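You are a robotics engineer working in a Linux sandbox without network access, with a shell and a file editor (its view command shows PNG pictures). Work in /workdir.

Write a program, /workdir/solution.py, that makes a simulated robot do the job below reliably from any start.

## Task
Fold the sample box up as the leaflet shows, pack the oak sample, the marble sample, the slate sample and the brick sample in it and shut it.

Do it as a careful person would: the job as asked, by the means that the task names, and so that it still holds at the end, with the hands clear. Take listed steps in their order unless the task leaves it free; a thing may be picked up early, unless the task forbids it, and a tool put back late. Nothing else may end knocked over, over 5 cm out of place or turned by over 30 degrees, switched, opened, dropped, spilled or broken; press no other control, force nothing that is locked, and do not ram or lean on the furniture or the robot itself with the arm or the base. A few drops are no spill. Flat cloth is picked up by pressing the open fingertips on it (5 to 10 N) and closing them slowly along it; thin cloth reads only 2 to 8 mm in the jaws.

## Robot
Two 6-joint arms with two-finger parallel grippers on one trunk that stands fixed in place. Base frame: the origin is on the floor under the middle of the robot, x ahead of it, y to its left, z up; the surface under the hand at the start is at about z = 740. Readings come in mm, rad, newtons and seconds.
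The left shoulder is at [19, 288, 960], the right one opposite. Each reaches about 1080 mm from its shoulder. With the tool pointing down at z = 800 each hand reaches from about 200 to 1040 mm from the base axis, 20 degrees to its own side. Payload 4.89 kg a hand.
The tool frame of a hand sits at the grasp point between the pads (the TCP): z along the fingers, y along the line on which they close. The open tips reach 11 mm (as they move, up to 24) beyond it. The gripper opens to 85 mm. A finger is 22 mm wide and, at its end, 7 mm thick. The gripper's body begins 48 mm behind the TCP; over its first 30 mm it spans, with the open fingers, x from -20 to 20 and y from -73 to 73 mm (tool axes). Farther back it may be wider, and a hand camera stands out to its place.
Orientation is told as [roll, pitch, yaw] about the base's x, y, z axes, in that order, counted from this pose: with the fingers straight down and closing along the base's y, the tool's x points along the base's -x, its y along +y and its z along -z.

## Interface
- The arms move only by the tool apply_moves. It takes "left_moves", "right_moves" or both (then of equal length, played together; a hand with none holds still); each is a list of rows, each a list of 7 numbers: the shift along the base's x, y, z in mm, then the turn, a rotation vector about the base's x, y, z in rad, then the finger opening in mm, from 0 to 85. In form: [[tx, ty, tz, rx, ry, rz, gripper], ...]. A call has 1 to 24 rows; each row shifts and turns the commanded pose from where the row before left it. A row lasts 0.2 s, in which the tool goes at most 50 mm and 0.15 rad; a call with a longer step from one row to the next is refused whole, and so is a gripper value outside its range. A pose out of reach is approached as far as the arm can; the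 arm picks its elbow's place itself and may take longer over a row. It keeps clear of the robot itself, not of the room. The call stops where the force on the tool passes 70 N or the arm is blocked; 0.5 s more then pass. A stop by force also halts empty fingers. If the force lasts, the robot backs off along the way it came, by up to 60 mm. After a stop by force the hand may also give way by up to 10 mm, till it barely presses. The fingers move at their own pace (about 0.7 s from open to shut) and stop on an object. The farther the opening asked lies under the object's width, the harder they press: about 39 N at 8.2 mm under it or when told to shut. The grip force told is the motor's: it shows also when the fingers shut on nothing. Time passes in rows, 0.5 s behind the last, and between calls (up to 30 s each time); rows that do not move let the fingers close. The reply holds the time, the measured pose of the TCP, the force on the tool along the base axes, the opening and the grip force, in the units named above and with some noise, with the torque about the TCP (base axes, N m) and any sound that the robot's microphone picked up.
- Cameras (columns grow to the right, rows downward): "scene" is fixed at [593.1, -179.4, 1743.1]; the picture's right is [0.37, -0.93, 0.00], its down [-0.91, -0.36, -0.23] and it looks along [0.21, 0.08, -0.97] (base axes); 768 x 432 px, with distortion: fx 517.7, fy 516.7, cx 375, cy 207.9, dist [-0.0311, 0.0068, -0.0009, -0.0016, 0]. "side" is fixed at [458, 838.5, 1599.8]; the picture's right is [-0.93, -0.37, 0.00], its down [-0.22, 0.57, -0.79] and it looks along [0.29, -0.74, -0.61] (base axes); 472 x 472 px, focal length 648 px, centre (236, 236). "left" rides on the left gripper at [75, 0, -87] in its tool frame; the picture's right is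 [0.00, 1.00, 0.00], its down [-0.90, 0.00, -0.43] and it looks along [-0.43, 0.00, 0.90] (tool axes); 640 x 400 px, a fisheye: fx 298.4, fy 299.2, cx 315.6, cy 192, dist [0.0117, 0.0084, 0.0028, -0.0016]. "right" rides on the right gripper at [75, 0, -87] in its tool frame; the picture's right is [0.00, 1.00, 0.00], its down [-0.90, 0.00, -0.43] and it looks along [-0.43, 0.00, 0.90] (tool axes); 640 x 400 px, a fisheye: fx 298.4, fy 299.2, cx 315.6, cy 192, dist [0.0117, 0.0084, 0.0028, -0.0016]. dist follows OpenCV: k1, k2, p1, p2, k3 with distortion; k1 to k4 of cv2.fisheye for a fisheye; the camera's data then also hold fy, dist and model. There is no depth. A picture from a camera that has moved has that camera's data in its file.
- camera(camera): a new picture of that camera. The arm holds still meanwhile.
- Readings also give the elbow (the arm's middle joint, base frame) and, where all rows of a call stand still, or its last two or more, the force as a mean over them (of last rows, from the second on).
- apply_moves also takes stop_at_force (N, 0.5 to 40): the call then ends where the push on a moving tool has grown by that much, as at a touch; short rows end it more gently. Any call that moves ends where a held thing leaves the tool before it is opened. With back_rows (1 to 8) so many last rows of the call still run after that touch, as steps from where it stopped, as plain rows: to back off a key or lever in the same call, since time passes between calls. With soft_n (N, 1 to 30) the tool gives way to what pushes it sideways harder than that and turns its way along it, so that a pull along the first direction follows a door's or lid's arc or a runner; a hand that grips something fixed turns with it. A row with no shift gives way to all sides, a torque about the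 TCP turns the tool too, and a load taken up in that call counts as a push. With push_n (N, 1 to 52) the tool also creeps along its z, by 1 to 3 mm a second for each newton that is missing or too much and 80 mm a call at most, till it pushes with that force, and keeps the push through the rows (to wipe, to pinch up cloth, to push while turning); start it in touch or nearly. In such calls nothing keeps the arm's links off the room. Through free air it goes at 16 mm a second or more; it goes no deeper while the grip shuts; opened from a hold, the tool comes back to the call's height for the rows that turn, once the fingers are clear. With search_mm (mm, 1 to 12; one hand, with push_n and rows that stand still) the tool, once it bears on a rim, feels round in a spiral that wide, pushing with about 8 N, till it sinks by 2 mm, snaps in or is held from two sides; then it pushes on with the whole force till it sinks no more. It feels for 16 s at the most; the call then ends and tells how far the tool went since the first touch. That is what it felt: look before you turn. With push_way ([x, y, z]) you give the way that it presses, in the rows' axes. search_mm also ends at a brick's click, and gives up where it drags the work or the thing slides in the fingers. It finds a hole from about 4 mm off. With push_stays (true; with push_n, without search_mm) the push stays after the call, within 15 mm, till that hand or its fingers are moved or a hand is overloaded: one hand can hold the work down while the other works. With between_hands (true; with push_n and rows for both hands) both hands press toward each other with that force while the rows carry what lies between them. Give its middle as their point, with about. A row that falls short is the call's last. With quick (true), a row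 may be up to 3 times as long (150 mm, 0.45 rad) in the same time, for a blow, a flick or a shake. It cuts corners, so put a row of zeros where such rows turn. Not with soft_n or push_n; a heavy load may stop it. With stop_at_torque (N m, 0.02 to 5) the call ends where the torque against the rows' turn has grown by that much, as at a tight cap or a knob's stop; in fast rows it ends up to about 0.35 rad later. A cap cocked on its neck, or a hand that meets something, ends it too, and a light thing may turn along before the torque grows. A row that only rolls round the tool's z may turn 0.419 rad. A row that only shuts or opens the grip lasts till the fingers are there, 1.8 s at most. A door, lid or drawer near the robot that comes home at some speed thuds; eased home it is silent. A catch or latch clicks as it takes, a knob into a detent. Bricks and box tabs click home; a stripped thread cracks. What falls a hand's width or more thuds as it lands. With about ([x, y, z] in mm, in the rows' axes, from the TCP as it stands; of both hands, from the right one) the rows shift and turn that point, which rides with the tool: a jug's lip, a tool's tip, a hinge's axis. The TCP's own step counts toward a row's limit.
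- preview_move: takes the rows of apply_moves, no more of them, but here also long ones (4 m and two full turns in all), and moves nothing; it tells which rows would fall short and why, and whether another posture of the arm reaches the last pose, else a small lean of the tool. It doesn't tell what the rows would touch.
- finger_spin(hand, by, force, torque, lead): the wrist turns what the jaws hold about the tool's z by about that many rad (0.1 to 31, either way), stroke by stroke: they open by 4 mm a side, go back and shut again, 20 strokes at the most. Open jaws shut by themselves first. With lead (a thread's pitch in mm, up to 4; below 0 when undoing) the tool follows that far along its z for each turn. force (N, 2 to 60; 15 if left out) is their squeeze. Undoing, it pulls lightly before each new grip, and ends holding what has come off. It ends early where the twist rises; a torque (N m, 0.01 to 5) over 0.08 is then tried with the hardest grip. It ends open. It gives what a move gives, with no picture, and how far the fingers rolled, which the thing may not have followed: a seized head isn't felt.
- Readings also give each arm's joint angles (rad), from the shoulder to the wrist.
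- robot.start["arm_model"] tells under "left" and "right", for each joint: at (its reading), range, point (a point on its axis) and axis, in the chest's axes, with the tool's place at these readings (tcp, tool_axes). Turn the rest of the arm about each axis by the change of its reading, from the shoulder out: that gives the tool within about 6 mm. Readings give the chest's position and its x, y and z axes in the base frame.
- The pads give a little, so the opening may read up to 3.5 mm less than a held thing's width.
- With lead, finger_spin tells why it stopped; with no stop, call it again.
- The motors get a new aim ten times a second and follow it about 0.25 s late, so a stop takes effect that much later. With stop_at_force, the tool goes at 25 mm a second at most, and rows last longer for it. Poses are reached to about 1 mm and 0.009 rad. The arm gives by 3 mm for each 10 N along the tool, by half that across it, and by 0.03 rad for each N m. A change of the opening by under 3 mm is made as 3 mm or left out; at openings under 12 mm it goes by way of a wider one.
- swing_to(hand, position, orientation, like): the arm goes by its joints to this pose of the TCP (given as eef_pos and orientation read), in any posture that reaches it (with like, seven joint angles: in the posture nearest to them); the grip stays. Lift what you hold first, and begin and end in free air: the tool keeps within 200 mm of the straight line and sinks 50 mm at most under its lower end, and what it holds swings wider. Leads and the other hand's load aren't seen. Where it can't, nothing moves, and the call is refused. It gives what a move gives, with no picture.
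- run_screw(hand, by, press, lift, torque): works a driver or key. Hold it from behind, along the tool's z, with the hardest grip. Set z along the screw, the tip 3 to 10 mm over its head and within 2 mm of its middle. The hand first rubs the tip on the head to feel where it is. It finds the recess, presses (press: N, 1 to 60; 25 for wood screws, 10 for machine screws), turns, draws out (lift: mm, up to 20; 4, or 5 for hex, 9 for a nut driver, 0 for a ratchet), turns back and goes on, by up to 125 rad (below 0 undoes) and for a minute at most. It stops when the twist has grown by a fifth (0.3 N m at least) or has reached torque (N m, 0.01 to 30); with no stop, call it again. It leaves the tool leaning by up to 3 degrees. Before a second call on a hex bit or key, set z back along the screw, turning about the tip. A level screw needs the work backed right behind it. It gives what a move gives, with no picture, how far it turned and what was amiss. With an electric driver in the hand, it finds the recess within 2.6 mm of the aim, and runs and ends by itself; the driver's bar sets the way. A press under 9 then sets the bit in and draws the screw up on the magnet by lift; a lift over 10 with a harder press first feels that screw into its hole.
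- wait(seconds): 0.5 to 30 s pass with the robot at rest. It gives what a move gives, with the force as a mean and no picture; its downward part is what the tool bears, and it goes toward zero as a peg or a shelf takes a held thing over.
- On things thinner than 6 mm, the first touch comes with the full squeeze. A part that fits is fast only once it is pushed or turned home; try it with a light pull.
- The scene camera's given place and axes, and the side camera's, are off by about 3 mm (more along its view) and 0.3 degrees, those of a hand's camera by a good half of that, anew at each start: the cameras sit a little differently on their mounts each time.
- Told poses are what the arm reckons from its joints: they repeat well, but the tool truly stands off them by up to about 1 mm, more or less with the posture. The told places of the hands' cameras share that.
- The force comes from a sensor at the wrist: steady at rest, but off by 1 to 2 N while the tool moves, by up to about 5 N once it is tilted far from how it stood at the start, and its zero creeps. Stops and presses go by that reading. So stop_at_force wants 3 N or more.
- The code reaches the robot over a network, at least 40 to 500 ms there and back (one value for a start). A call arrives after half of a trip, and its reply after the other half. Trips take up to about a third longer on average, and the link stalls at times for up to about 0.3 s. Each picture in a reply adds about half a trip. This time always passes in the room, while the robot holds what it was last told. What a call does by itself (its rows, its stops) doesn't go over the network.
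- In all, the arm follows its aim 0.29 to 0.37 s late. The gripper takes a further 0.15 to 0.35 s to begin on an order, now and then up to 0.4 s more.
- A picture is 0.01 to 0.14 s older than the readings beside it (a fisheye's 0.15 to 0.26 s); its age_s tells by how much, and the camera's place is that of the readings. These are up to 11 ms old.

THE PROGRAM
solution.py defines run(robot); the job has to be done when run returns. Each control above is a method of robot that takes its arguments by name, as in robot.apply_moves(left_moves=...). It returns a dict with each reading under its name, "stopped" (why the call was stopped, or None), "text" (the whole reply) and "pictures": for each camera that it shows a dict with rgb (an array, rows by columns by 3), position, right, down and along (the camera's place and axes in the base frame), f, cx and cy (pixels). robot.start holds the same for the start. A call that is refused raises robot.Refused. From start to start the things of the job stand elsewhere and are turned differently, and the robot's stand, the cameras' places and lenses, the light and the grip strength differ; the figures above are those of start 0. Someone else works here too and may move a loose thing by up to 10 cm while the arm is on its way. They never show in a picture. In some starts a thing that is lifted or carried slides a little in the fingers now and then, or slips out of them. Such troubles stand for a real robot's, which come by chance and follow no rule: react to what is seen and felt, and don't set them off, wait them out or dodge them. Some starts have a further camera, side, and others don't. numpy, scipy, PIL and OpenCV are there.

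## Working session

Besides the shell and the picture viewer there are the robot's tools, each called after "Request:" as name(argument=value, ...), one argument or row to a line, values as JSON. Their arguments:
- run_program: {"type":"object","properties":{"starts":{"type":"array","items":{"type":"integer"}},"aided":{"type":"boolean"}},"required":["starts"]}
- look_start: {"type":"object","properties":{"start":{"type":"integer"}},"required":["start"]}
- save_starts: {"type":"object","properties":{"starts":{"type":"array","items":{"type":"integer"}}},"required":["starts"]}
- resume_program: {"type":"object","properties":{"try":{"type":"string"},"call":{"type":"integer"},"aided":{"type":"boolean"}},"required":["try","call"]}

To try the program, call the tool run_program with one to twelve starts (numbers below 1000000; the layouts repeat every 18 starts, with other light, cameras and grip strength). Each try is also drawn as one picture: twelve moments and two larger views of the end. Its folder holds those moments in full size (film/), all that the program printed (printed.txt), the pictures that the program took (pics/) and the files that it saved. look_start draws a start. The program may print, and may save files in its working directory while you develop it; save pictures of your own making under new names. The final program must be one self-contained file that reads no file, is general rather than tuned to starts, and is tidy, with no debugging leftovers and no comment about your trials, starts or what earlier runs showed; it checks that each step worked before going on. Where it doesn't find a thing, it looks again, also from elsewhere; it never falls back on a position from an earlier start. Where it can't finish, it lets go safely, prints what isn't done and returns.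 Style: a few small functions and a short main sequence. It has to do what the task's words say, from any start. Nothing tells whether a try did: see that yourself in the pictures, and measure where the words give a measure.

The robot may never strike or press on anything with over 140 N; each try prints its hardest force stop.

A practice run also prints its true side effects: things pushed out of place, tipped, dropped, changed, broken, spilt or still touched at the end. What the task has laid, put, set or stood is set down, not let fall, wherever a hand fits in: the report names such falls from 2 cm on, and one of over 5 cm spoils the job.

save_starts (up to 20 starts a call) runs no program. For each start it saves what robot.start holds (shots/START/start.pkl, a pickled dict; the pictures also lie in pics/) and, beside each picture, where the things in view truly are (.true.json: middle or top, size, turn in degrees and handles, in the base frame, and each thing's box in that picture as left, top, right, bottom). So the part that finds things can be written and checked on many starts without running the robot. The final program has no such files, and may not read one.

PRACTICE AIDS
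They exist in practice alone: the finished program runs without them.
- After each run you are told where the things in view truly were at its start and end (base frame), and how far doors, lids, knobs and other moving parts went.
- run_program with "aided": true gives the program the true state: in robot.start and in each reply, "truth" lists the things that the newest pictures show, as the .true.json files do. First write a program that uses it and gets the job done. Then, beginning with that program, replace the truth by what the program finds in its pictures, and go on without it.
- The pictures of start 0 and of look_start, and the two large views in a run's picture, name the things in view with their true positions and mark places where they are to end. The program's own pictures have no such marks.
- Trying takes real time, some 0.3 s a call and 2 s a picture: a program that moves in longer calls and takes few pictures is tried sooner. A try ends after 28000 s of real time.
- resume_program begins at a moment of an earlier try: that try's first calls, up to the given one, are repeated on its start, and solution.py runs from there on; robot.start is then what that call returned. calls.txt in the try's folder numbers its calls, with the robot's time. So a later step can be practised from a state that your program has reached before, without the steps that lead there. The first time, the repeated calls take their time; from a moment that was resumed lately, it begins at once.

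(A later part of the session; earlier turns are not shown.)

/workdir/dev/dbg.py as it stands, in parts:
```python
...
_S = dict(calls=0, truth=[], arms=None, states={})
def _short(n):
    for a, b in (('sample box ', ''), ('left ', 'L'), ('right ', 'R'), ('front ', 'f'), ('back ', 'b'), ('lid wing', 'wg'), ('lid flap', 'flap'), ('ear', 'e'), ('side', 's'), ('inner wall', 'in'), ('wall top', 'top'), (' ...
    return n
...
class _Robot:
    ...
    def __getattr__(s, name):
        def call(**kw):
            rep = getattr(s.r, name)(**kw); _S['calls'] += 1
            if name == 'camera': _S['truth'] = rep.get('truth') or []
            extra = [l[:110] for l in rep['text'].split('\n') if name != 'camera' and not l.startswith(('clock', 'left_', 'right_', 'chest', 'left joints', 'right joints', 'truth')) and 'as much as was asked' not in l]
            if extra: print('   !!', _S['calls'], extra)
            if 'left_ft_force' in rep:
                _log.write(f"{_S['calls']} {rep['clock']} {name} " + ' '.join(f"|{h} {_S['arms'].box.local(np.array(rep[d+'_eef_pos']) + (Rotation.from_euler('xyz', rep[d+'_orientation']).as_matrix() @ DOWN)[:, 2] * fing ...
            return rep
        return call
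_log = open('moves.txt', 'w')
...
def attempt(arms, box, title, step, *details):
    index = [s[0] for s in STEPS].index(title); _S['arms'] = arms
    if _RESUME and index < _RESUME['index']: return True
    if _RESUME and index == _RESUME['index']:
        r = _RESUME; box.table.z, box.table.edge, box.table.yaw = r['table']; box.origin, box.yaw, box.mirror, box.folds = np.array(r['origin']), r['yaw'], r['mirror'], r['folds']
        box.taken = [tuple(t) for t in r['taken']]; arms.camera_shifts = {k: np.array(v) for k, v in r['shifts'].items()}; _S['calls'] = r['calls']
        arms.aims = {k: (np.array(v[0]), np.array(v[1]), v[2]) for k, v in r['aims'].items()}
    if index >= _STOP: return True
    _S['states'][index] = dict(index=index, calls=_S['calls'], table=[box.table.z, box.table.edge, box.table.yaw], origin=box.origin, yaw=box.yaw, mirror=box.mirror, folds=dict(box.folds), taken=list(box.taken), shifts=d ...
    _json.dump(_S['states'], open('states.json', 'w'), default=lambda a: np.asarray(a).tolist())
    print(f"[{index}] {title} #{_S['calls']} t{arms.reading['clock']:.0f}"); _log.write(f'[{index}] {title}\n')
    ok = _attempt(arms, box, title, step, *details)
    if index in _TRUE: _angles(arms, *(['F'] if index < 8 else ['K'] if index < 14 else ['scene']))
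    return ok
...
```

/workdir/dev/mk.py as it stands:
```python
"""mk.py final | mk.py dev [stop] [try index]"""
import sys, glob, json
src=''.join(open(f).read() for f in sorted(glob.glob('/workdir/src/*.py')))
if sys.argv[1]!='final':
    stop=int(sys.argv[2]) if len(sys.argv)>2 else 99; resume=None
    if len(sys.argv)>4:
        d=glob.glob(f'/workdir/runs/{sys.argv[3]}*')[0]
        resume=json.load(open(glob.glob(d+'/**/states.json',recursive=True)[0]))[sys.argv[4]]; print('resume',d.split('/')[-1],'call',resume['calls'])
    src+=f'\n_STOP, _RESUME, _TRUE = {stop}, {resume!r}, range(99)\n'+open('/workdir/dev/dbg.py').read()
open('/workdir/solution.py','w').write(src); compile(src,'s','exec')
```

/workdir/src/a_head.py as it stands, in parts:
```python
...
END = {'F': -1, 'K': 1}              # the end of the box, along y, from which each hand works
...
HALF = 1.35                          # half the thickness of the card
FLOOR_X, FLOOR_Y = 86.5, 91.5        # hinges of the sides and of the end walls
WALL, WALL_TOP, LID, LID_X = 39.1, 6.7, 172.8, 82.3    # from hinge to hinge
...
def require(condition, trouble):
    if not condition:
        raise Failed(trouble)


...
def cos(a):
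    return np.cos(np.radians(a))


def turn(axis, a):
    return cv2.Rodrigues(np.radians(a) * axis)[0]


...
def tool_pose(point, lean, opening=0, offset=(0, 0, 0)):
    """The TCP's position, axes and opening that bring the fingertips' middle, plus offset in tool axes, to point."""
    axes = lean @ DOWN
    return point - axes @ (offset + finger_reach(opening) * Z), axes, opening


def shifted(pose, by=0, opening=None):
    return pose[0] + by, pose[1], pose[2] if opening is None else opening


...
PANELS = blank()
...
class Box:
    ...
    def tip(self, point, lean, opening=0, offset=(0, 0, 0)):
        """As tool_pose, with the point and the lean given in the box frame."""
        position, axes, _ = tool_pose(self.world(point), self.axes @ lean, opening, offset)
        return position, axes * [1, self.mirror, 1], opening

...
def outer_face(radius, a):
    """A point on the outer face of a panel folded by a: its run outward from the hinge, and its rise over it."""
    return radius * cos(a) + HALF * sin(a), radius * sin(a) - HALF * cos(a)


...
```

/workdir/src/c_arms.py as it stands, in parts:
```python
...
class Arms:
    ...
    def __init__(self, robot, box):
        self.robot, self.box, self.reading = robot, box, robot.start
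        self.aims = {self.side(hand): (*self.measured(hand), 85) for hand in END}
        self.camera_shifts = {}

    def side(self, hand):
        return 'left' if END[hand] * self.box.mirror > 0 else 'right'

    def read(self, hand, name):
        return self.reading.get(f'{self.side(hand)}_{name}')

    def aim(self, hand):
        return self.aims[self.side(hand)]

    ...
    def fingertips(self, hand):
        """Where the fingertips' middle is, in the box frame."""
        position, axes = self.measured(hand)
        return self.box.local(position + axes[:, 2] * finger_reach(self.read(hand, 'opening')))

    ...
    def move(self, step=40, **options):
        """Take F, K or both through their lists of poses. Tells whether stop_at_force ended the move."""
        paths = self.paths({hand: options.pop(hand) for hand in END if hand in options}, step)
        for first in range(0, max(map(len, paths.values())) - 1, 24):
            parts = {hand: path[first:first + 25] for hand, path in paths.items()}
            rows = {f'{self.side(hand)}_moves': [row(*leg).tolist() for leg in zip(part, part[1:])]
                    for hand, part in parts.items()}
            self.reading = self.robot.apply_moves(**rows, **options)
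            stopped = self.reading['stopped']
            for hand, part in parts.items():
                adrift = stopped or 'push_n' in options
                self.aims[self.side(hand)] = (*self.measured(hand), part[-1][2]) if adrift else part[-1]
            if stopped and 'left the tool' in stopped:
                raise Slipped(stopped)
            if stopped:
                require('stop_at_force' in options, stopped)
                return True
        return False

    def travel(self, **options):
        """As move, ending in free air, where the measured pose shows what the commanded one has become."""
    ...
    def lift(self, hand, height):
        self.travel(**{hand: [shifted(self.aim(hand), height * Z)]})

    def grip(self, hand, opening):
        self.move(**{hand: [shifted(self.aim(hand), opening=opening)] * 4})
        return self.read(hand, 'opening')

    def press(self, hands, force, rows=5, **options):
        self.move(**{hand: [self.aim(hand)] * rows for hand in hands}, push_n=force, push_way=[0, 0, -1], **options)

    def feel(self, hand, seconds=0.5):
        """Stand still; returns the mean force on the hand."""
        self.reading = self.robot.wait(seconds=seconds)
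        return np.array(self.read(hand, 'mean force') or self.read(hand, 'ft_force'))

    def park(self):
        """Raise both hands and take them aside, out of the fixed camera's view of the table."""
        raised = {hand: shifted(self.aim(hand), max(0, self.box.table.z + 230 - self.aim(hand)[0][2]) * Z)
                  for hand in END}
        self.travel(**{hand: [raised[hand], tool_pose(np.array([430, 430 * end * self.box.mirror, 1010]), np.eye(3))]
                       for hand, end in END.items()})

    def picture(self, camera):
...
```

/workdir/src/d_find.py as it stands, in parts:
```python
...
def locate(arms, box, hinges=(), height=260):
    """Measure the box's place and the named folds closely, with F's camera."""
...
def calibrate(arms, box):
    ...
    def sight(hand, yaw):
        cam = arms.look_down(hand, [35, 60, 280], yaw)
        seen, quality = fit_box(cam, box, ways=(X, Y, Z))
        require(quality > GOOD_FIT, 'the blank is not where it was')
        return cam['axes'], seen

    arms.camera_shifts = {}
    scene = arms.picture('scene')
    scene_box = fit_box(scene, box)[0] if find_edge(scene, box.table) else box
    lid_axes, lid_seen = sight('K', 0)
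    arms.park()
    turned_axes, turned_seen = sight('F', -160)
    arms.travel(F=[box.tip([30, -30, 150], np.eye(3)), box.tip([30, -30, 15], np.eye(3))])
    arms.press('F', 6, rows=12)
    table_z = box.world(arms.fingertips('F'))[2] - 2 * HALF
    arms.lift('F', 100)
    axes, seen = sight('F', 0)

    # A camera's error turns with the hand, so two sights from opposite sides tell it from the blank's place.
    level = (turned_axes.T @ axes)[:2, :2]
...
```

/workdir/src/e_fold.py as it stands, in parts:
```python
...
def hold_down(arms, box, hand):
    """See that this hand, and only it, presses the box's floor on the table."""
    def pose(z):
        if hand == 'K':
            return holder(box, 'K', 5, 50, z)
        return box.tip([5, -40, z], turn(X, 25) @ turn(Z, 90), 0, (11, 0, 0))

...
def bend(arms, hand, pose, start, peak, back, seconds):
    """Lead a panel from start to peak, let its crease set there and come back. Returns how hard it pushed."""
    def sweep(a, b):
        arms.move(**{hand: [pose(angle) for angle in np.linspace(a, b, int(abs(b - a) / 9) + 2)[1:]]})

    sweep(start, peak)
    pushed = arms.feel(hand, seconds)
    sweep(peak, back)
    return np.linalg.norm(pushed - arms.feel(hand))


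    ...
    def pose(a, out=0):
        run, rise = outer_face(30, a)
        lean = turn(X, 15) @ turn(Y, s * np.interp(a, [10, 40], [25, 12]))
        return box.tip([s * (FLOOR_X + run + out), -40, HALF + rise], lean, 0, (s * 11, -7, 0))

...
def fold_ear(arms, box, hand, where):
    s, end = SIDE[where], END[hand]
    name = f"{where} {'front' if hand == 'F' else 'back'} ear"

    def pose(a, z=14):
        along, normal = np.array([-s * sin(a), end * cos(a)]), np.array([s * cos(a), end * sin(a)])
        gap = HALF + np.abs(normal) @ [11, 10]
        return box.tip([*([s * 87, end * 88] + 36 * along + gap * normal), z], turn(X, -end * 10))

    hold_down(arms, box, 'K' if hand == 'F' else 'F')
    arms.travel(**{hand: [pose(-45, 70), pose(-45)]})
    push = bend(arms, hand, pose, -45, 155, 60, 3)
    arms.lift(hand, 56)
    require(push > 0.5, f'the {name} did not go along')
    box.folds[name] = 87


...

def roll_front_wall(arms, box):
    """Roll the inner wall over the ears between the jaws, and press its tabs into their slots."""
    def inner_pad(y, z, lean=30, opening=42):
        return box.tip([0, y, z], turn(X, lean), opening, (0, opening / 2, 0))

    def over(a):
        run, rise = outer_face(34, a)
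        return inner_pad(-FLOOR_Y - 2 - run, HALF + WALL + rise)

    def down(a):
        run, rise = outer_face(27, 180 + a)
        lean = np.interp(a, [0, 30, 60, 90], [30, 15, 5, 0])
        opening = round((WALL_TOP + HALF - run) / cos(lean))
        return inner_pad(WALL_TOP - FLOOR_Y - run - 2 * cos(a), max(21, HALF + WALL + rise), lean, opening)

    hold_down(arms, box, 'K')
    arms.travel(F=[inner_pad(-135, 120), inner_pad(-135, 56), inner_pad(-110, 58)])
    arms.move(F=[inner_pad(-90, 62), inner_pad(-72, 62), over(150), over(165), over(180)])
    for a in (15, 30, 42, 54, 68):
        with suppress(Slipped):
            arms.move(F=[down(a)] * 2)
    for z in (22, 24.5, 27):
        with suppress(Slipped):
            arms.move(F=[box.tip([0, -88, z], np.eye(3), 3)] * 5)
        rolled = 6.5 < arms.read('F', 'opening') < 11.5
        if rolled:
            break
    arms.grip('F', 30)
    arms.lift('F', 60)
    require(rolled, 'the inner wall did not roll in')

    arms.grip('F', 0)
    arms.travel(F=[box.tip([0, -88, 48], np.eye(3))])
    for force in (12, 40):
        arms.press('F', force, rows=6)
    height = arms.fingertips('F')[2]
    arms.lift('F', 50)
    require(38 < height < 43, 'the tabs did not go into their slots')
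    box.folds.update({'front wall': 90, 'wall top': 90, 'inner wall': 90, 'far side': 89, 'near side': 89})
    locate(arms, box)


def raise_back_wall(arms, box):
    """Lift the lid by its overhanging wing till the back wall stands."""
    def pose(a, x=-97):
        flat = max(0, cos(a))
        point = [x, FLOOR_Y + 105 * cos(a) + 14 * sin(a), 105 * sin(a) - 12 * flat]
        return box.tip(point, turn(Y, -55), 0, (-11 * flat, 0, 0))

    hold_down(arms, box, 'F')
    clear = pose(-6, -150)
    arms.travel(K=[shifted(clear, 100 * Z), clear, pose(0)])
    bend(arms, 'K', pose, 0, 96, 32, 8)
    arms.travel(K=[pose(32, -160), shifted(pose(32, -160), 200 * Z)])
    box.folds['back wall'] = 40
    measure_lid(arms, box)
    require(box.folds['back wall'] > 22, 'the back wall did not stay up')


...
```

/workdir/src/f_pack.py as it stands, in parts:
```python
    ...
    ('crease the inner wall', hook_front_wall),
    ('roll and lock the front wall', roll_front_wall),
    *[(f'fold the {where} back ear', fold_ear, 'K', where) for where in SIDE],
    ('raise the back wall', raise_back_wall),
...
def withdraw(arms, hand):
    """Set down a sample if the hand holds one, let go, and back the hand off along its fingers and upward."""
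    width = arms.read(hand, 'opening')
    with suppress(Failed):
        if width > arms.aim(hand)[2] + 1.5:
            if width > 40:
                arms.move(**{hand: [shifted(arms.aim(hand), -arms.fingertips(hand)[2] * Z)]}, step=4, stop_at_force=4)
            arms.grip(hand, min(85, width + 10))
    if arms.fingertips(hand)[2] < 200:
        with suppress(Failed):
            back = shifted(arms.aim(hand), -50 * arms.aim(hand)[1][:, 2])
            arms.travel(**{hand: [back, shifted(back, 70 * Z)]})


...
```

```bash
cd /workdir; python3 - <<'E'
p='src/e_fold.py'; s=open(p).read()
i=s.index("def roll_front_wall"); j=s.index("def raise_back_wall")
s=s[:i]+'''def roll_front_wall(arms, box):
    """Roll the inner wall down over the ears between the jaws, till it lies against the front wall."""
    def inner_pad(y, z, lean=30, opening=60):
        return box.tip([0, y, z], turn(X, lean), opening, (0, opening / 2, 0))

    def over(a, opening=60):
        run, rise = outer_face(34, a)
        return inner_pad(-FLOOR_Y - 2 - run, HALF + WALL + rise, 30, opening)

    def down(a):
        run, rise = outer_face(np.interp(a, [15, 54], [27, 31]), 180 + a)
        lean = np.interp(a, [0, 30, 54], [30, 15, 0])
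        opening = round((WALL_TOP + HALF - run) / cos(lean))
        return inner_pad(WALL_TOP - FLOOR_Y - run - cos(a), HALF + WALL + rise, lean, opening)

    def outer_pad(z, lean, width, opening):
        return shifted(box.tip([0, -93, z], turn(X, lean), width, (0, -width / 2, 0)), opening=opening)

    def close(*poses, step=40):
        with suppress(Slipped):
            arms.move(F=poses, step=step)

    hold_down(arms, box, 'K')
    arms.travel(F=[inner_pad(-135, 120), inner_pad(-135, 56), inner_pad(-110, 58)])
    arms.move(F=[inner_pad(-90, 62), inner_pad(-72, 62), over(150), over(165), *[over(180, 42)] * 2])
    for a in (15, 30, 42, 54):
        close(down(a), down(a))
    # The tabs scrape over the floor, so the inner pad has to lift the inner wall as it pushes.
    for _ in range(3):
        close(*[outer_pad(13, 0, 22, 22)] * 2)
        close(outer_pad(16, 9, 16, 14), step=0.8)
        close(outer_pad(20, 2, 11, 3), step=0.8)
        rolled = 6.5 < arms.read('F', 'opening') < 11.5 and arms.fingertips('F')[2] < 30
        if rolled:
            break
    arms.grip('F', 30)
    arms.lift('F', 60)
    require(rolled, 'the inner wall did not roll in')


def lock_front_wall(arms, box):
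    """Press on the double wall till its two tabs click into the floor's slots."""
    hold_down(arms, box, 'K')
    for x in (0, 35, -35):
        if arms.clicks < 2:
            arms.travel(F=[box.tip([x, -88, z], np.eye(3)) for z in (70, 70, 70, 48)])
            for force in (12, 40):
                arms.press('F', force, rows=6)
            arms.lift('F', 35)
    require(arms.clicks, 'the tabs did not click')
    box.folds.update({'front wall': 90, 'wall top': 90, 'inner wall': 90, 'far side': 89, 'near side': 89})
    locate(arms, box)


'''+s[j:]
s=s.replace("require(push > 0.5, f'the {name} did not go along')","require(push > 0.2, f'the {name} did not go along')")
s=s.replace("return np.linalg.norm(pushed - arms.feel(hand))","return np.linalg.norm(pushed - arms.feel(hand, 1))")
open(p,'w').write(s)

p='src/f_pack.py'; s=open(p).read()
s=s.replace("""    ('roll and lock the front wall', roll_front_wall),
""","""    ('roll the inner wall in', roll_front_wall),
    ('lock the front wall', lock_front_wall),
""")
s=s.replace("""    if arms.fingertips(hand)[2] < 200:
        with suppress(Failed):
            back = shifted(arms.aim(hand), -50 * arms.aim(hand)[1][:, 2])
            arms.travel(**{hand: [back, shifted(back, 70 * Z)]})
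""","""    if arms.fingertips(hand)[2] < 180:
        with suppress(Failed):
            back = shifted(arms.aim(hand), -50 * arms.aim(hand)[1][:, 2])
            arms.travel(**{hand: [back, arms.raised(back, 150)]})
""")
open(p,'w').write(s)

p='src/c_arms.py'; s=open(p).read()
s=s.replace("        self.camera_shifts = {}\n","        self.camera_shifts, self.clicks = {}, 0\n")
s=s.replace("            stopped = self.reading['stopped']\n","            self.clicks += self.reading['text'].count('click')\n            stopped = self.reading['stopped']\n")
s=s.replace('''    def park(self):
        """Raise both hands and take them aside, out of the fixed camera's view of the table."""
        raised = {hand: shifted(self.aim(hand), max(0, self.box.table.z + 230 - self.aim(hand)[0][2]) * Z)
                  for hand in END}
        self.travel(**{hand: [raised[hand], tool_pose(np.array([430, 430 * end * self.box.mirror, 1010]), np.eye(3))]
                       for hand, end in END.items()})
''','''    def raised(self, pose, height):
        """The pose, raised to at least that height over the table."""
        return shifted(pose, max(0, self.box.table.z + height - pose[0][2]) * Z)

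    def park(self):
        """Raise both hands and take them aside, out of the fixed camera's view of the table."""
        self.travel(**{hand: [self.raised(self.aim(hand), 230),
                              tool_pose(np.array([430, 430 * end * self.box.mirror, 1010]), np.eye(3))]
                       for hand, end in END.items()})
''')
open(p,'w').write(s)

p='src/d_find.py'; s=open(p).read()
s=s.replace("sight('F', -160)","sight('F', 150)")
open(p,'w').write(s)

p='dev/dbg.py'; s=open(p).read()
s=s.replace("            return rep\n        return call","""                if name == 'apply_moves' and _S.get('index') in _EVERY and s.aided:
                    hand = 'K' if _S['arms'].side('K') + '_moves' in kw and _S['arms'].side('F') + '_moves' not in kw else 'F'
                    T = {}
                    for c in ([_S['arms'].side(hand)] + (['scene'] if _S['index'] > 10 else [])):
                        T.update({t['name']: t for t in s.r.camera(camera=c).get('truth') or []}); _S['calls'] += 1
                    _log.write('        ' + ' '.join(f"{_short(n)}{t['now']:.0f}" for n, t in sorted(T.items()) if abs(t.get('now', 0)) > 0.5) + '\\n')
            return rep
        return call""")
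s=s.replace("_S['arms'] = arms\n","_S['arms'] = arms; _S['index'] = index\n")
s=s.replace("box.taken = [tuple(t) for t in r['taken']];","box.folds = {**dict.fromkeys(PANELS, 0.0), **box.folds}; arms.clicks = r.get('clicks', 0); box.taken = [tuple(t) for t in r['taken']];")
s=s.replace("aims=dict(arms.aims))","aims=dict(arms.aims), clicks=arms.clicks)")
s=s.replace("['F'] if index < 8 else ['K'] if index < 14","['F'] if index < 9 else ['K'] if index < 15")
open(p,'w').write(s)
p='dev/mk.py'; s=open(p).read()
s=s.replace("import sys, glob, json","import sys, glob, json, os")
s=s.replace("range(99)\\n'","range(99)\\n_EVERY = [{os.environ.get(\"EVERY\",\"\")}]\\n'")
open(p,'w').write(s)
E
EVERY=7,8 python3 dev/mk.py dev 9 028 7; tail -5 dev/mk.py
```

```text
resume 028_start6 call 89
    if len(sys.argv)>4:
        d=glob.glob(f'/workdir/runs/{sys.argv[3]}*')[0]
        resume=json.load(open(glob.glob(d+'/**/states.json',recursive=True)[0]))[sys.argv[4]]; print('resume',d.split('/')[-1],'call',resume['calls'])
    src+=f'\n_STOP, _RESUME, _TRUE = {stop}, {resume!r}, range(99)\n_EVERY = [{os.environ.get("EVERY","")}]\n'+open('/workdir/dev/dbg.py').read()
open('/workdir/solution.py','w').write(src); compile(src,'s','exec')
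```

Request:
resume_program(
  try="028_start6",
  call=89,
  aided=true,
)

```text
start 6: the program ran to its end; ended at 259 s after 41 calls; force stops 0; side effects: sample box is still touched; picture: runs/029_start6/film.png
truly, at the start (base frame, mm): sample box middle [766.0, -4.0, 741.0], turned 6.0 degrees; oak sample middle [1008.0, 133.0, 753.0], turned -87.0 degrees; sample box inside top [765.0, -3.0, 743.0], turned 6.0 degrees; marble sample middle [1008.0, 54.0, 753.0], turned -94.0 degrees; slate sample middle [1008.0, -25.0, 753.0], turned -92.0 degrees; brick sample middle [1008.0, -104.0, 753.0], turned -85.0 degrees; sample box left lid wing middle [646.0, 204.0, 741.0], turned to 0.0 degrees (shut 90.0, open 0.0); sample box left back ear middle [649.0, 95.0, 741.0], turned to 0.0 degrees (shut 90.0, open 0.0); sample box left front ear middle [672.0, -127.0, 741.0], turned to 0.0 degrees (shut 90.0, open 0.0); sample box lid middle [743.0, 212.0, 741.0], turned to 0.0 degrees (shut 90.0, open 0.0); sample box lid flap middle [732.0, 313.0, 741.0], turned to 0.0 degrees (shut 90.0, open 0.0); sample box inner wall middle [782.0, -160.0, 741.0], turned to 0.0 degrees (shut 90.0, open 0.0); sample box wall top middle [780.0, -138.0, 741.0], turned to 0.0 degrees (shut 90.0, open 0.0); sample box back wall middle [754.0, 106.0, 741.0], turned to -0.0 degrees (shut 90.0, open 0.0); sample box front wall middle [777.0, -115.0, 741.0], turned to -0.0 degrees (shut 90.0, open 0.0); sample box left side middle [660.0, -15.0, 741.0], turned to 0.0 degrees (shut 90.0, open 0.0)
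truly, at the end (base frame, mm): sample box middle [697.0, -77.0, 741.0], turned 1.0 degrees; oak sample middle [1008.0, 133.0, 753.0], turned -87.0 degrees; sample box inside top [697.0, -76.0, 743.0], turned 1.0 degrees; marble sample middle [1008.0, 54.0, 753.0], turned -94.0 degrees; slate sample middle [1008.0, -25.0, 753.0], turned -92.0 degrees; brick sample middle [1008.0, -104.0, 753.0], turned -85.0 degrees; sample box back wall middle [695.0, 34.0, 741.0], turned to 0.0 degrees (shut 90.0, open 0.0); sample box right side middle [783.0, -76.0, 761.0], turned to 89.2 degrees (shut 90.0, open 0.0); sample box right back ear middle [787.0, 34.0, 761.0], turned to -12.6 degrees (shut 90.0, open 0.0); sample box left side middle [610.0, -78.0, 761.0], turned to 89.4 degrees (shut 90.0, open 0.0); sample box left back ear middle [601.0, 31.0, 761.0], turned to -21.0 degrees (shut 90.0, open 0.0); sample box inner wall middle [698.0, -162.0, 761.0], turned to 87.2 degrees (shut 90.0, open 0.0); sample box wall top middle [698.0, -166.0, 780.0], turned to 91.8 degrees (shut 90.0, open 0.0); sample box front wall middle [698.0, -169.0, 761.0], turned to 89.2 degrees (shut 90.0, open 0.0); sample box right front ear middle [760.0, -165.0, 761.0], turned to 89.5 degrees (shut 90.0, open 0.0); sample box left front ear middle [635.0, -166.0, 761.0], turned to 89.5 degrees (shut 90.0, open 0.0)
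truly, parts that move: sample box left lid wing turns from 90 (shut) to 0 (open) degrees: 0 at the start, 0 to 0 on the way, 0 at the end; sample box left back ear turns from 90 (shut) to 0 (open) degrees: 0 at the start, -43.2 to 0 on the way, -21 at the end; sample box left front ear turns from 90 (shut) to 0 (open) degrees: 0 at the start, -43.3 to 151 on the way, 89.5 at the end; sample box lid turns from 90 (shut) to 0 (open) degrees: 0 at the start, 0 to 0 on the way, -0 at the end; sample box lid flap turns from 90 (shut) to 0 (open) degrees: 0 at the start, 0 to 0 on the way, 0 at the end; sample box inner wall turns from 90 (shut) to 0 (open) degrees: 0 at the start, 0 to 110 on the way, 87.2 at the end; sample box wall top turns from 90 (shut) to 0 (open) degrees: 0 at the start, 0 to 98.1 on the way, 91.8 at the end; sample box back wall turns from 90 (shut) to 0 (open) degrees: -0 at the start, -0 to 0.2 on the way, 0 at the end
[7] roll the inner wall in #89 t218
     true [696.8 -77.2   0.6] fw89 in102 Lbe-21 Lfe90 Ls89 Rbe-13 Rfe90 Rs89 top77
[8] lock the front wall #118 t249
   !! 121 ['heard: click, click']
   fit#129 q0.82 [696.4 -79.    0.4]  err [-0.4 -1.8 -0.3]
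     true [696.8 -77.2   0.6] fw89 in87 Lbe-21 Lfe90 Ls89 Rbe-13 Rfe90 Rs89 top92
The box is folded, packed and shut.
```

```bash
cd /workdir; cut -c1-150 runs/029_start6/moves.txt
```

```text
[7] roll the inner wall in
90 219.7 apply_moves |F [   0.3 -136.1   43.2] F[-1.  -0.7  1.2] g60.0 |K [ 9.6 45.4  4. ] F[ 0.2  0.7 29.5] g0.0 
        fw57 in12 Lbe-21 Lfe86 Ls85 Rbe-13 Rfe85 Rs85 top39
92 221.9 apply_moves |F [  0.7 -77.9  32.5] F[-1.1 -0.1  4.9] g42.4 |K [ 9.6 45.4  4. ] F[ 0.4  1.3 29.3] g0.0 
        fw88 in21 Lbe-21 Lfe92 Ls86 Rbe-13 Rfe94 Rs85 top71
94 223.5 apply_moves |F [  0.6 -76.1  29.7] F[-2.8  0.7  5.2] g37.6 |K [ 9.6 45.4  4. ] F[ 0.7  0.7 28.9] g0.0 
        fw90 in23 Lbe-21 Lfe96 Ls87 Rbe-13 Rfe97 Rs87 top79
96 225.1 apply_moves |F [  0.9 -76.6  24.7] F[-1.5  0.3  5.1] g34.8 |K [ 9.6 45.4  4. ] F[ 0.8  0.8 29.1] g0.0 
        fw90 in24 Lbe-21 Lfe94 Ls90 Rbe-13 Rfe94 Rs90 top92
98 226.7 apply_moves |F [  0.6 -76.8  22.6] F[-2.5  0.4  7.1] g31.2 |K [ 9.5 45.4  4. ] F[ 0.8  0.7 29.5] g0.0 
        fw90 in28 Lbe-21 Lfe92 Ls90 Rbe-13 Rfe92 Rs90 top98
100 228.3 apply_moves |F [  0.9 -77.9  18.3] F[-0.6  2.   5.7] g27.6 |K [ 9.5 45.4  4. ] F[ 0.6  1.1 29.3] g0.0 
        fw90 in41 Lbe-21 Lfe91 Ls90 Rbe-13 Rfe91 Rs90 top98
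102 230.3 apply_moves |F [  0.7 -80.2  15. ] F[-0.1  3.3  4.8] g22.3 |K [ 9.5 45.4  4. ] F[ 0.3  0.9 29.3] g0.0 
        fw90 in54 Lbe-21 Lfe90 Ls90 Rbe-13 Rfe90 Rs90 top98
104 233.5 apply_moves |F [  0.6 -82.3  16. ] F[ 1.   6.4 -4.2] g18.4 |K [ 9.4 45.2  4. ] F[-0.2  0.9 30. ] g0.0 
        fw88 in64 Lbe-21 Lfe89 Ls90 Rbe-13 Rfe89 Rs90 top94
106 235.5 apply_moves |F [ -0.  -83.1  17.3] F[ 0.1  9.3 -6.9] g18.0 |K [ 9.1 44.6  4.2] F[-0.7 -0.5 30. ] g0.0 
        fw88 in65 Lbe-21 Lfe89 Ls90 Rbe-13 Rfe89 Rs90 top93
108 237.5 apply_moves |F [  0.5 -81.6  14.8] F[-0.7 -0.8  3.8] g22.8 |K [ 9.  44.4  4.1] F[-0.  -1.2 29.3] g0.0 
        fw88 in60 Lbe-21 Lfe89 Ls90 Rbe-13 Rfe90 Rs89 top94
110 240.7 apply_moves |F [  0.5 -83.4  15.9] F[-1.8  3.7 -4.3] g17.6 |K [ 9.  44.4  4. ] F[-0.6 -0.9 30. ] g0.0 
        fw88 in72 Lbe-21 Lfe89 Ls90 Rbe-13 Rfe89 Rs89 top89
112 243.5 apply_moves |F [  0.5 -87.1  18.3] F[-2.   0.8 -9. ] g9.6 |K [ 9.  44.3  4.1] F[-0.7 -0.4 30. ] g0.0 
        fw90 in110 Lbe-21 Lfe90 Ls89 Rbe-13 Rfe90 Rs89 top70
114 247.2 apply_moves |F [  0.2 -87.2  19.4] F[-1.1  0.1  0.3] g30.4 |K [ 9.  44.4  4.1] F[-0.5 -1.1 29.6] g0.0 
        fw89 in102 Lbe-21 Lfe90 Ls89 Rbe-13 Rfe90 Rs89 top76
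116 248.6 apply_moves |F [  0.8 -86.7  82.5] F[-0.7  0.2  0.1] g30.4 |K [ 9.  44.4  4.1] F[ 0.2 -0.7 29.2] g0.0 
        fw89 in102 Lbe-21 Lfe90 Ls89 Rbe-13 Rfe90 Rs89 top77
[8] lock the front wall
119 250.6 apply_moves |F [ -0.6 -88.3  47.3] F[-0.7  0.   0.8] g0.0 |K [ 9.  44.4  4.1] F[-0.7 -0.9 29.8] g0.0 
        fw89 in102 Lbe-21 Lfe90 Ls89 Rbe-13 Rfe90 Rs89 top77
121 252.8 apply_moves |F [  0.3 -87.7  42.4] F[-4.2  1.  10.7] g0.0 |K [ 9.  44.4  4.1] F[ 0.3 -1.1 29. ] g0.0 ['heard: click, click']
        fw89 in98 Lbe-21 Lfe90 Ls89 Rbe-13 Rfe90 Rs89 top81
123 255.0 apply_moves |F [  0.1 -87.2  41.2] F[-9.6  0.4 40.3] g0.0 |K [ 9.1 44.4  4.1] F[ 0.9 -0.8 29.5] g0.0 
        fw90 in88 Lbe-21 Lfe90 Ls89 Rbe-13 Rfe90 Rs89 top92
125 256.2 apply_moves |F [ -0.5 -88.4  57.8] F[-0.8 -0.2  0. ] g0.0 |K [ 9.1 44.4  4. ] F[-1.9  0.1 31.8] g0.0 
        fw89 in87 Lbe-21 Lfe90 Ls89 Rbe-13 Rfe90 Rs89 top92
127 258.4 apply_moves |F [ 89.1 -40.5 139.8] F[-0.8  0.6  1.1] g0.0 |K [ 9.1 44.4  4. ] F[-1.5 -0.7 29.6] g0.0 
        fw89 in87 Lbe-21 Lfe90 Ls89 Rbe-13 Rfe90 Rs89 top92
```

```bash
cd /workdir; python3 - <<'E'
p='src/e_fold.py'; s=open(p).read()
i=s.index("    def outer_pad(z, lean"); j=s.index("        rolled = 6.5")
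s=s[:i]+'''    def close(*poses, step=40):
        with suppress(Slipped):
            arms.move(F=poses, step=step)

    hold_down(arms, box, 'K')
    arms.travel(F=[inner_pad(-135, 120), inner_pad(-135, 56), inner_pad(-110, 58)])
    arms.move(F=[inner_pad(-90, 62), inner_pad(-72, 62), over(150), over(165), *[over(180, 42)] * 2])
    for a in (15, 30, 42, 54):
        close(down(a), down(a))
    # The tabs scrape over the floor. A pinch would jam them there, so the inner pad alone draws them on and up.
    for reach in (-87, -89, -91):
        close(inner_pad(-70, 13, 0, 27), inner_pad(reach, 23, 0, 27), step=1.5)
        close(*[box.tip([0, -88, 21], np.eye(3), 3)] * 4)
'''+s[j:]
s=s.replace("""        if rolled:
            break
    arms.grip('F', 30)
""","""        arms.grip('F', 27)
        if rolled:
            break
""")
open(p,'w').write(s)
E
EVERY=7 python3 dev/mk.py dev 15 028 7
```

```text
resume 028_start6 call 89
```

Request:
resume_program(
  try="028_start6",
  call=89,
  aided=true,
)

```text
start 6: the program ran to its end; ended at 373 s after 109 calls; force stops 0; side effects: none; picture: runs/030_start6/film.png
truly, at the start (base frame, mm): sample box middle [766.0, -4.0, 741.0], turned 6.0 degrees; oak sample middle [1008.0, 133.0, 753.0], turned -87.0 degrees; sample box inside top [765.0, -3.0, 743.0], turned 6.0 degrees; marble sample middle [1008.0, 54.0, 753.0], turned -94.0 degrees; slate sample middle [1008.0, -25.0, 753.0], turned -92.0 degrees; brick sample middle [1008.0, -104.0, 753.0], turned -85.0 degrees; sample box left lid wing middle [646.0, 204.0, 741.0], turned to 0.0 degrees (shut 90.0, open 0.0); sample box left back ear middle [649.0, 95.0, 741.0], turned to 0.0 degrees (shut 90.0, open 0.0); sample box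 left front ear middle [672.0, -127.0, 741.0], turned to 0.0 degrees (shut 90.0, open 0.0); sample box lid middle [743.0, 212.0, 741.0], turned to 0.0 degrees (shut 90.0, open 0.0); sample box lid flap middle [732.0, 313.0, 741.0], turned to 0.0 degrees (shut 90.0, open 0.0); sample box inner wall middle [782.0, -160.0, 741.0], turned to 0.0 degrees (shut 90.0, open 0.0); sample box wall top middle [780.0, -138.0, 741.0], turned to 0.0 degrees (shut 90.0, open 0.0); sample box back wall middle [754.0, 106.0, 741.0], turned to -0.0 degrees (shut 90.0, open 0.0); sample box front wall middle [777.0, -115.0, 741.0], turned to -0.0 degrees (shut 90.0, open 0.0); sample box left side middle [660.0, -15.0, 741.0], turned to 0.0 degrees (shut 90.0, open 0.0)
truly, at the end (base frame, mm): sample box middle [697.0, -78.0, 741.0], turned 1.0 degrees; oak sample middle [1008.0, 133.0, 753.0], turned -87.0 degrees; sample box inside top [697.0, -77.0, 743.0], turned 1.0 degrees; marble sample middle [1008.0, 54.0, 753.0], turned -94.0 degrees; slate sample middle [1008.0, -25.0, 753.0], turned -92.0 degrees; brick sample middle [1008.0, -104.0, 753.0], turned -85.0 degrees; sample box back wall middle [695.0, 33.0, 741.0], turned to -0.0 degrees (shut 90.0, open 0.0); sample box right back ear middle [787.0, 33.0, 761.0], turned to -12.6 degrees (shut 90.0, open 0.0); sample box left back ear middle [600.0, 29.0, 761.0], turned to -21.0 degrees (shut 90.0, open 0.0); sample box right side middle [784.0, -77.0, 761.0], turned to 87.6 degrees (shut 90.0, open 0.0); sample box wall top middle [698.0, -167.0, 782.0], turned to 70.5 degrees (shut 90.0, open 0.0); sample box left side middle [610.0, -80.0, 761.0], turned to 87.8 degrees (shut 90.0, open 0.0); sample box inner wall middle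 [698.0, -162.0, 764.0], turned to 103.6 degrees (shut 90.0, open 0.0); sample box left front ear middle [635.0, -168.0, 762.0], turned to 89.5 degrees (shut 90.0, open 0.0); sample box front wall middle [698.0, -170.0, 761.0], turned to 89.2 degrees (shut 90.0, open 0.0); sample box lid middle [693.0, 139.0, 741.0], turned to 0.0 degrees (shut 90.0, open 0.0)
truly, parts that move: sample box left lid wing turns from 90 (shut) to 0 (open) degrees: 0 at the start, 0 to 0 on the way, 0 at the end; sample box left back ear turns from 90 (shut) to 0 (open) degrees: 0 at the start, -21 to 0 on the way, -21 at the end; sample box left front ear turns from 90 (shut) to 0 (open) degrees: 0 at the start, 0 to 95.6 on the way, 89.5 at the end; sample box lid turns from 90 (shut) to 0 (open) degrees: 0 at the start, 0 to 0 on the way, 0 at the end; sample box lid flap turns from 90 (shut) to 0 (open) degrees: 0 at the start, 0 to 0 on the way, 0 at the end; sample box inner wall turns from 90 (shut) to 0 (open) degrees: 0 at the start, 0 to 109.8 on the way, 103.6 at the end; sample box wall top turns from 90 (shut) to 0 (open) degrees: 0 at the start, 0 to 98.1 on the way, 70.5 at the end; sample box back wall turns from 90 (shut) to 0 (open) degrees: -0 at the start, -0 to 0.3 on the way, -0 at the end
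[7] roll the inner wall in #89 t218
Trying to roll the inner wall in: the inner wall did not roll in
   !! 134 ['stopped in row 3 (right hand): the held thing left the tool; the commanded pose is now the measured one']
     true [696.8 -80.8   0.6] fw90 in108 Lbe-21 Lfe90 Ls88 Rbe-13 Rfe90 Rs88 top70
[8] lock the front wall #156 t304
Trying to lock the front wall: the tabs did not click
Trying to lock the front wall: the tabs did not click
Trying to lock the front wall: the tabs did not click
     true [697.4 -79.6   1. ] fw89 in104 Lbe-21 Lfe90 Ls88 Rbe-13 Rfe90 Rs88 top71
Not done: lock the front wall; fold the far back ear; fold the near back ear; raise the back wall; fold the near wing; fold the far wing; fold the flap; pack the oak sample; pack the marble sample; pack the slate sample; pack the brick sample; tuck the wings in; tuck the flap in; push the box onto the table
```

```bash
cd /workdir; cut -c1-150 runs/030_start6/moves.txt | head -30
```

```text
[7] roll the inner wall in
90 219.7 apply_moves |F [   0.3 -136.1   43.1] F[-1.  -0.7  1.2] g60.0 |K [ 9.4 45.6  4. ] F[ 0.2  0.7 29.5] g0.0 
        fw57 in12 Lbe-21 Lfe86 Ls85 Rbe-13 Rfe85 Rs85 top39
92 221.9 apply_moves |F [  0.6 -78.2  32.5] F[-1.1 -0.1  4.9] g42.4 |K [ 9.4 45.6  4. ] F[ 0.4  1.3 29.3] g0.0 
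        fw88 in21 Lbe-21 Lfe92 Ls86 Rbe-13 Rfe94 Rs85 top71
94 223.5 apply_moves |F [  0.8 -76.   29.7] F[-2.8  0.7  5.2] g37.6 |K [ 9.4 45.6  4. ] F[ 0.7  0.7 28.9] g0.0 
        fw90 in23 Lbe-21 Lfe96 Ls87 Rbe-13 Rfe97 Rs87 top79
96 225.1 apply_moves |F [  0.8 -76.5  24.9] F[-1.5  0.3  5.1] g34.8 |K [ 9.4 45.6  4. ] F[ 0.8  0.8 29.1] g0.0 
        fw90 in24 Lbe-21 Lfe94 Ls90 Rbe-13 Rfe94 Rs90 top92
98 226.7 apply_moves |F [  0.7 -76.9  22.4] F[-2.5  0.4  7.1] g31.2 |K [ 9.3 45.6  4. ] F[ 0.8  0.7 29.5] g0.0 
        fw90 in28 Lbe-21 Lfe92 Ls90 Rbe-13 Rfe92 Rs90 top98
100 228.3 apply_moves |F [  1.1 -78.2  18.3] F[-0.6  2.   5.7] g27.6 |K [ 9.3 45.6  4. ] F[ 0.6  1.1 29.3] g0.0 
        fw90 in41 Lbe-21 Lfe91 Ls90 Rbe-13 Rfe91 Rs90 top98
102 232.9 apply_moves |F [ -0.5 -93.1  22.8] F[-0.6 17.7 -1.4] g29.5 |K [ 9.2 43.1  4. ] F[ 0.1 -5.3 29.4] g0.0 
        fw88 in59 Lbe-21 Lfe89 Ls90 Rbe-13 Rfe89 Rs90 top97
104 234.7 apply_moves |F [  0.3 -86.5  23. ] F[-4.9  0.6  6.6] g16.1 |K [ 9.2 42.9  4. ] F[ 0.4 -4.8 29. ] g0.0 
        fw88 in63 Lbe-21 Lfe89 Ls90 Rbe-13 Rfe89 Rs90 top94
106 237.3 apply_moves |F [  0.7 -85.4  24.3] F[-0.9  2.2  2. ] g27.1 |K [ 9.2 43.   4. ] F[ 0.4 -4.8 29. ] g0.0 
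        fw87 in49 Lbe-21 Lfe89 Ls90 Rbe-13 Rfe89 Rs89 top91
108 242.7 apply_moves |F [ -0.8 -95.6  23.2] F[-0.7 20.8 -0.5] g29.2 |K [ 8.9 41.8  3.9] F[ 0.4 -8.2 29.5] g0.0 
        fw88 in65 Lbe-21 Lfe89 Ls90 Rbe-13 Rfe89 Rs90 top94
110 244.5 apply_moves |F [  0.2 -88.6  22.5] F[-3.3 -0.7  6.3] g16.1 |K [ 8.9 41.9  3.9] F[ 0.2 -7.9 29.7] g0.0 
        fw89 in68 Lbe-21 Lfe89 Ls90 Rbe-13 Rfe89 Rs89 top91
112 247.2 apply_moves |F [  0.7 -87.9  23.7] F[-1.2  1.   3.2] g27.6 |K [ 8.9 42.1  3.9] F[ 0.2 -6.8 29.4] g0.0 
        fw87 in56 Lbe-21 Lfe89 Ls89 Rbe-13 Rfe89 Rs89 top87
114 252.8 apply_moves |F [ -0.8 -98.3  22.9] F[ 0.1 17.8  0. ] g29.5 |K [ 9.  41.4  4. ] F[ 0.7 -9.  30.1] g0.0 
        fw88 in74 Lbe-21 Lfe89 Ls89 Rbe-13 Rfe89 Rs89 top88
116 254.6 apply_moves |F [ -0.6 -89.7  23.1] F[-6.3 -2.9  6.3] g15.1 |K [ 9.  41.8  4. ] F[ 1.9 -8.8 29.4] g0.0 
        fw89 in77 Lbe-21 Lfe90 Ls89 Rbe-13 Rfe90 Rs88 top84
118 257.2 apply_moves |F [ -0.1 -89.3  24.3] F[0.3 1.7 1.9] g27.6 |K [ 9.2 42.2  3.9] F[ 0.9 -7.  30.2] g0.0 
```

```bash
cd /workdir; cut -c1-150 runs/030_start6/moves.txt | sed -n '31,90p'
```

```text
        fw87 in61 Lbe-21 Lfe89 Ls89 Rbe-13 Rfe89 Rs88 top82
120 258.6 apply_moves |F [ -0.3 -88.7  82. ] F[-0.8  0.   0.3] g27.6 |K [ 9.  42.3  3.9] F[ 1.4 -7.  29.7] g0.0 
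        fw52 in43 Lbe-21 Lfe86 Ls89 Rbe-13 Rfe85 Rs86 top57
122 260.2 apply_moves |F [  0.  -89.5 131.8] F[-0.3  0.   0.2] g27.6 |K [ 9.  42.3  3.8] F[ 0.5 -6.1 30.6] g0.0 
        fw52 in43 Lbe-21 Lfe86 Ls89 Rbe-13 Rfe85 Rs86 top57
124 262.8 apply_moves |F [   0.3 -135.1   42.8] F[-1.1  0.2  1.3] g60.4 |K [ 9.1 42.5  3.8] F[ 0.5 -6.7 30. ] g0.0 
        fw52 in43 Lbe-21 Lfe86 Ls89 Rbe-13 Rfe85 Rs86 top57
126 265.8 apply_moves |F [  0.5 -80.6  32.2] F[-0.7 -8.9  2.9] g46.0 |K [ 8.9 43.3  3.8] F[ 0.2 -3.6 30.7] g0.0 
        fw75 in46 Lbe-21 Lfe88 Ls88 Rbe-13 Rfe87 Rs86 top55
128 268.0 apply_moves |F [  0.1 -79.5  27.5] F[-2.  -9.   1.4] g40.8 |K [ 8.9 45.9  4. ] F[-0.9  3.4 31.1] g0.0 
        fw72 in65 Lbe-21 Lfe88 Ls88 Rbe-13 Rfe87 Rs86 top52
130 270.2 apply_moves |F [  0.1 -78.5  24.6] F[-2.5 -7.5  4.4] g38.9 |K [ 8.9 46.   4. ] F[-0.7  3.4 30.9] g0.0 
        fw75 in70 Lbe-21 Lfe88 Ls88 Rbe-13 Rfe88 Rs87 top53
132 271.8 apply_moves |F [  0.4 -78.2  20.6] F[-0.5 -3.3  1.8] g36.0 |K [ 9. 46.  4.] F[-0.8  3.6 31.1] g0.0 
        fw80 in85 Lbe-21 Lfe89 Ls88 Rbe-13 Rfe88 Rs88 top45
134 273.9 apply_moves |F [  0.5 -79.7  16.2] F[-1.7 -3.7  3.2] g25.9 |K [ 9. 46.  4.] F[-0.6  3.4 31. ] g0.0 ['stopped in row 3 (right hand): the held
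        fw90 in77 Lbe-21 Lfe90 Ls88 Rbe-13 Rfe90 Rs88 top70
136 278.5 apply_moves |F [ -0.5 -95.8  21.7] F[-1.1 13.5 -2.1] g27.6 |K [ 8.8 44.3  3.9] F[-0.8 -1.3 30.7] g0.0 
        fw88 in92 Lbe-21 Lfe89 Ls88 Rbe-13 Rfe89 Rs88 top77
138 280.3 apply_moves |F [  0.3 -88.6  22. ] F[-0.9 -1.6  2.7] g12.8 |K [ 8.8 44.2  3.9] F[-0.2 -1.1 30.3] g0.0 
        fw90 in98 Lbe-21 Lfe90 Ls88 Rbe-13 Rfe90 Rs88 top72
140 282.5 apply_moves |F [  0.5 -87.3  21.5] F[-1.1  2.2  1.5] g27.6 |K [ 8.8 44.2  3.9] F[-0.1 -1.3 30.4] g0.0 
        fw87 in75 Lbe-21 Lfe89 Ls88 Rbe-13 Rfe89 Rs88 top74
142 287.9 apply_moves |F [ -0.4 -97.7  21.6] F[-1.  15.2 -4. ] g29.2 |K [ 8.8 43.7  4. ] F[-0.5 -3.1 30.6] g0.0 
        fw88 in94 Lbe-21 Lfe89 Ls88 Rbe-13 Rfe89 Rs88 top75
144 289.7 apply_moves |F [ -0.5 -89.3  22. ] F[-5.8 -1.9  2.3] g12.4 |K [ 8.9 43.6  4. ] F[-0.3 -2.9 30. ] g0.0 
        fw90 in101 Lbe-21 Lfe90 Ls88 Rbe-13 Rfe90 Rs88 top71
146 293.3 apply_moves |F [ -0.4 -90.9  22.5] F[-0.9  0.6  0.9] g27.1 |K [ 8.9 43.7  4. ] F[-0.6 -2.5 30.3] g0.0 
        fw90 in108 Lbe-21 Lfe90 Ls88 Rbe-13 Rfe90 Rs88 top70
148 298.9 apply_moves |F [  -0.6 -100.2   20.6] F[ 1.2 14.1 -5.7] g29.2 |K [ 8.9 43.6  4. ] F[-0.9 -3.4 30.5] g0.0 
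        fw90 in108 Lbe-21 Lfe90 Ls88 Rbe-13 Rfe90 Rs88 top70
150 300.7 apply_moves |F [  0.3 -90.6  20.9] F[-1.2 -2.8  1.7] g9.6 |K [ 8.9 43.5  4. ] F[-0.6 -2.8 30.5] g0.0 
        fw90 in110 Lbe-21 Lfe90 Ls88 Rbe-13 Rfe90 Rs88 top70
152 302.9 apply_moves |F [  0.2 -89.2  21.2] F[-0.8  0.4  0.4] g27.1 |K [ 8.9 43.6  4. ] F[-0.5 -3.  30.4] g0.0 
        fw90 in108 Lbe-21 Lfe90 Ls88 Rbe-13 Rfe90 Rs88 top70
154 304.3 apply_moves |F [ -0.4 -88.7  81.8] F[-0.6  0.5 -0.1] g27.1 |K [ 8.9 43.6  4. ] F[-0.7 -2.6 30.5] g0.0 
        fw90 in108 Lbe-21 Lfe90 Ls88 Rbe-13 Rfe90 Rs88 top70
[8] lock the front wall
157 306.4 apply_moves |F [ -0.1 -88.7  48.5] F[-0.6  0.   0.2] g0.0 |K [ 8.9 43.7  4. ] F[-1.  -2.7 31.1] g0.0 
158 308.3 apply_moves |F [  0.1 -89.   43.4] F[-3.5 -0.1 11.9] g0.0 |K [ 8.9 43.7  4. ] F[ 0.2 -2.6 29.9] g0.0 
159 310.3 apply_moves |F [  0.2 -88.8  43. ] F[-10.4  -2.3  39.3] g0.0 |K [ 8.9 43.7  4.1] F[ 1.8 -3.3 28.5] g0.0 
160 311.3 apply_moves |F [ -0.  -89.1  59.7] F[-0.8  0.4  0.2] g0.0 |K [ 8.9 43.8  4. ] F[-0.5 -2.1 30.2] g0.0 
161 312.8 apply_moves |F [ 35.  -87.9  48.5] F[-0.8  0.5  0.8] g0.0 |K [ 8.9 43.8  4. ] F[-1. -2. 31.] g0.0 
162 314.8 apply_moves |F [ 35.1 -87.9  43.4] F[-3.4 -0.8 11.9] g0.0 |K [ 8.9 43.8  4. ] F[ 0.1 -2.6 30. ] g0.0 
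163 316.8 apply_moves |F [ 35.2 -87.8  43. ] F[-11.3  -2.8  39.3] g0.0 |K [ 8.9 43.9  4.1] F[ 2.  -2.7 28.8] g0.0 
164 317.7 apply_moves |F [ 34.6 -87.4  58.6] F[-0.9  0.1  0.2] g0.0 |K [ 8.9 43.9  4. ] F[-0.3 -2.2 30.3] g0.0 
165 319.6 apply_moves |F [-34.4 -88.5  48.6] F[-0.3  0.1  0.7] g0.0 |K [ 8.9 43.9  4. ] F[-0.6 -2.3 30.5] g0.0 
166 321.6 apply_moves |F [-34.8 -88.8  43.3] F[-1.5 -0.6 10.7] g0.0 |K [ 8.9 43.9  4. ] F[-0.1 -2.1 30.2] g0.0 
167 323.6 apply_moves |F [-34.7 -88.6  42.9] F[-9.4 -2.7 39.7] g0.0 |K [ 9.  44.   4.1] F[ 1.5 -2.9 28.5] g0.0 
168 324.6 apply_moves |F [-35.2 -88.3  59.5] F[-0.3  0.2  0.2] g0.0 |K [ 9. 44.  4.] F[-0.3 -1.8 30.1] g0.0 
169 325.9 apply_moves |F [-34.9 -87.9 127.3] F[-1.3  0.5  0. ] g0.0 |K [ 9. 44.  4.] F[-0.6 -1.5 30.5] g0.0 
170 327.7 apply_moves |F [  0.  -87.9  47.8] F[-0.4  0.4  0.5] g0.0 |K [ 9.  44.1  4. ] F[-1.1 -1.6 31. ] g0.0 
171 329.6 apply_moves |F [  0.3 -88.2  43.2] F[-2.8 -0.1 12. ] g0.0 |K [ 9.  44.1  4.1] F[ 0.2 -2.  29.9] g0.0 
172 331.6 apply_moves |F [  0.3 -88.   42.9] F[-10.1  -2.6  38.6] g0.0 |K [ 9.  44.1  4.1] F[ 1.8 -2.4 28.6] g0.0 
173 332.7 apply_moves |F [ -0.3 -88.3  60.1] F[-0.9  0.6  0.7] g0.0 |K [ 9.  44.1  4. ] F[-0.5 -1.3 30.7] g0.0 
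174 334.3 apply_moves |F [ 34.7 -88.4  48.1] F[-0.4  0.5  0.7] g0.0 |K [ 9.  44.2  4. ] F[-1.1 -1.4 30.9] g0.0 
175 336.2 apply_moves |F [ 35.3 -87.7  43.3] F[-2.7 -0.5 11.9] g0.0 |K [ 9.  44.2  4.1] F[ 0.1 -1.6 29.9] g0.0 
176 338.2 apply_moves |F [ 35.4 -87.6  42.9] F[-10.6  -2.6  41.6] g0.0 |K [ 9.  44.2  4.1] F[ 2.1 -2.2 28.5] g0.0 
177 339.2 apply_moves |F [ 34.8 -88.1  58.5] F[-0.4  0.4  0.2] g0.0 |K [ 9.  44.2  4. ] F[-0.3 -1.7 30.2] g0.0 
178 340.9 apply_moves |F [-34.9 -88.   48.8] F[-0.8  0.2  0.5] g0.0 |K [ 9.  44.2  4. ] F[-0.9 -1.9 31. ] g0.0 
```

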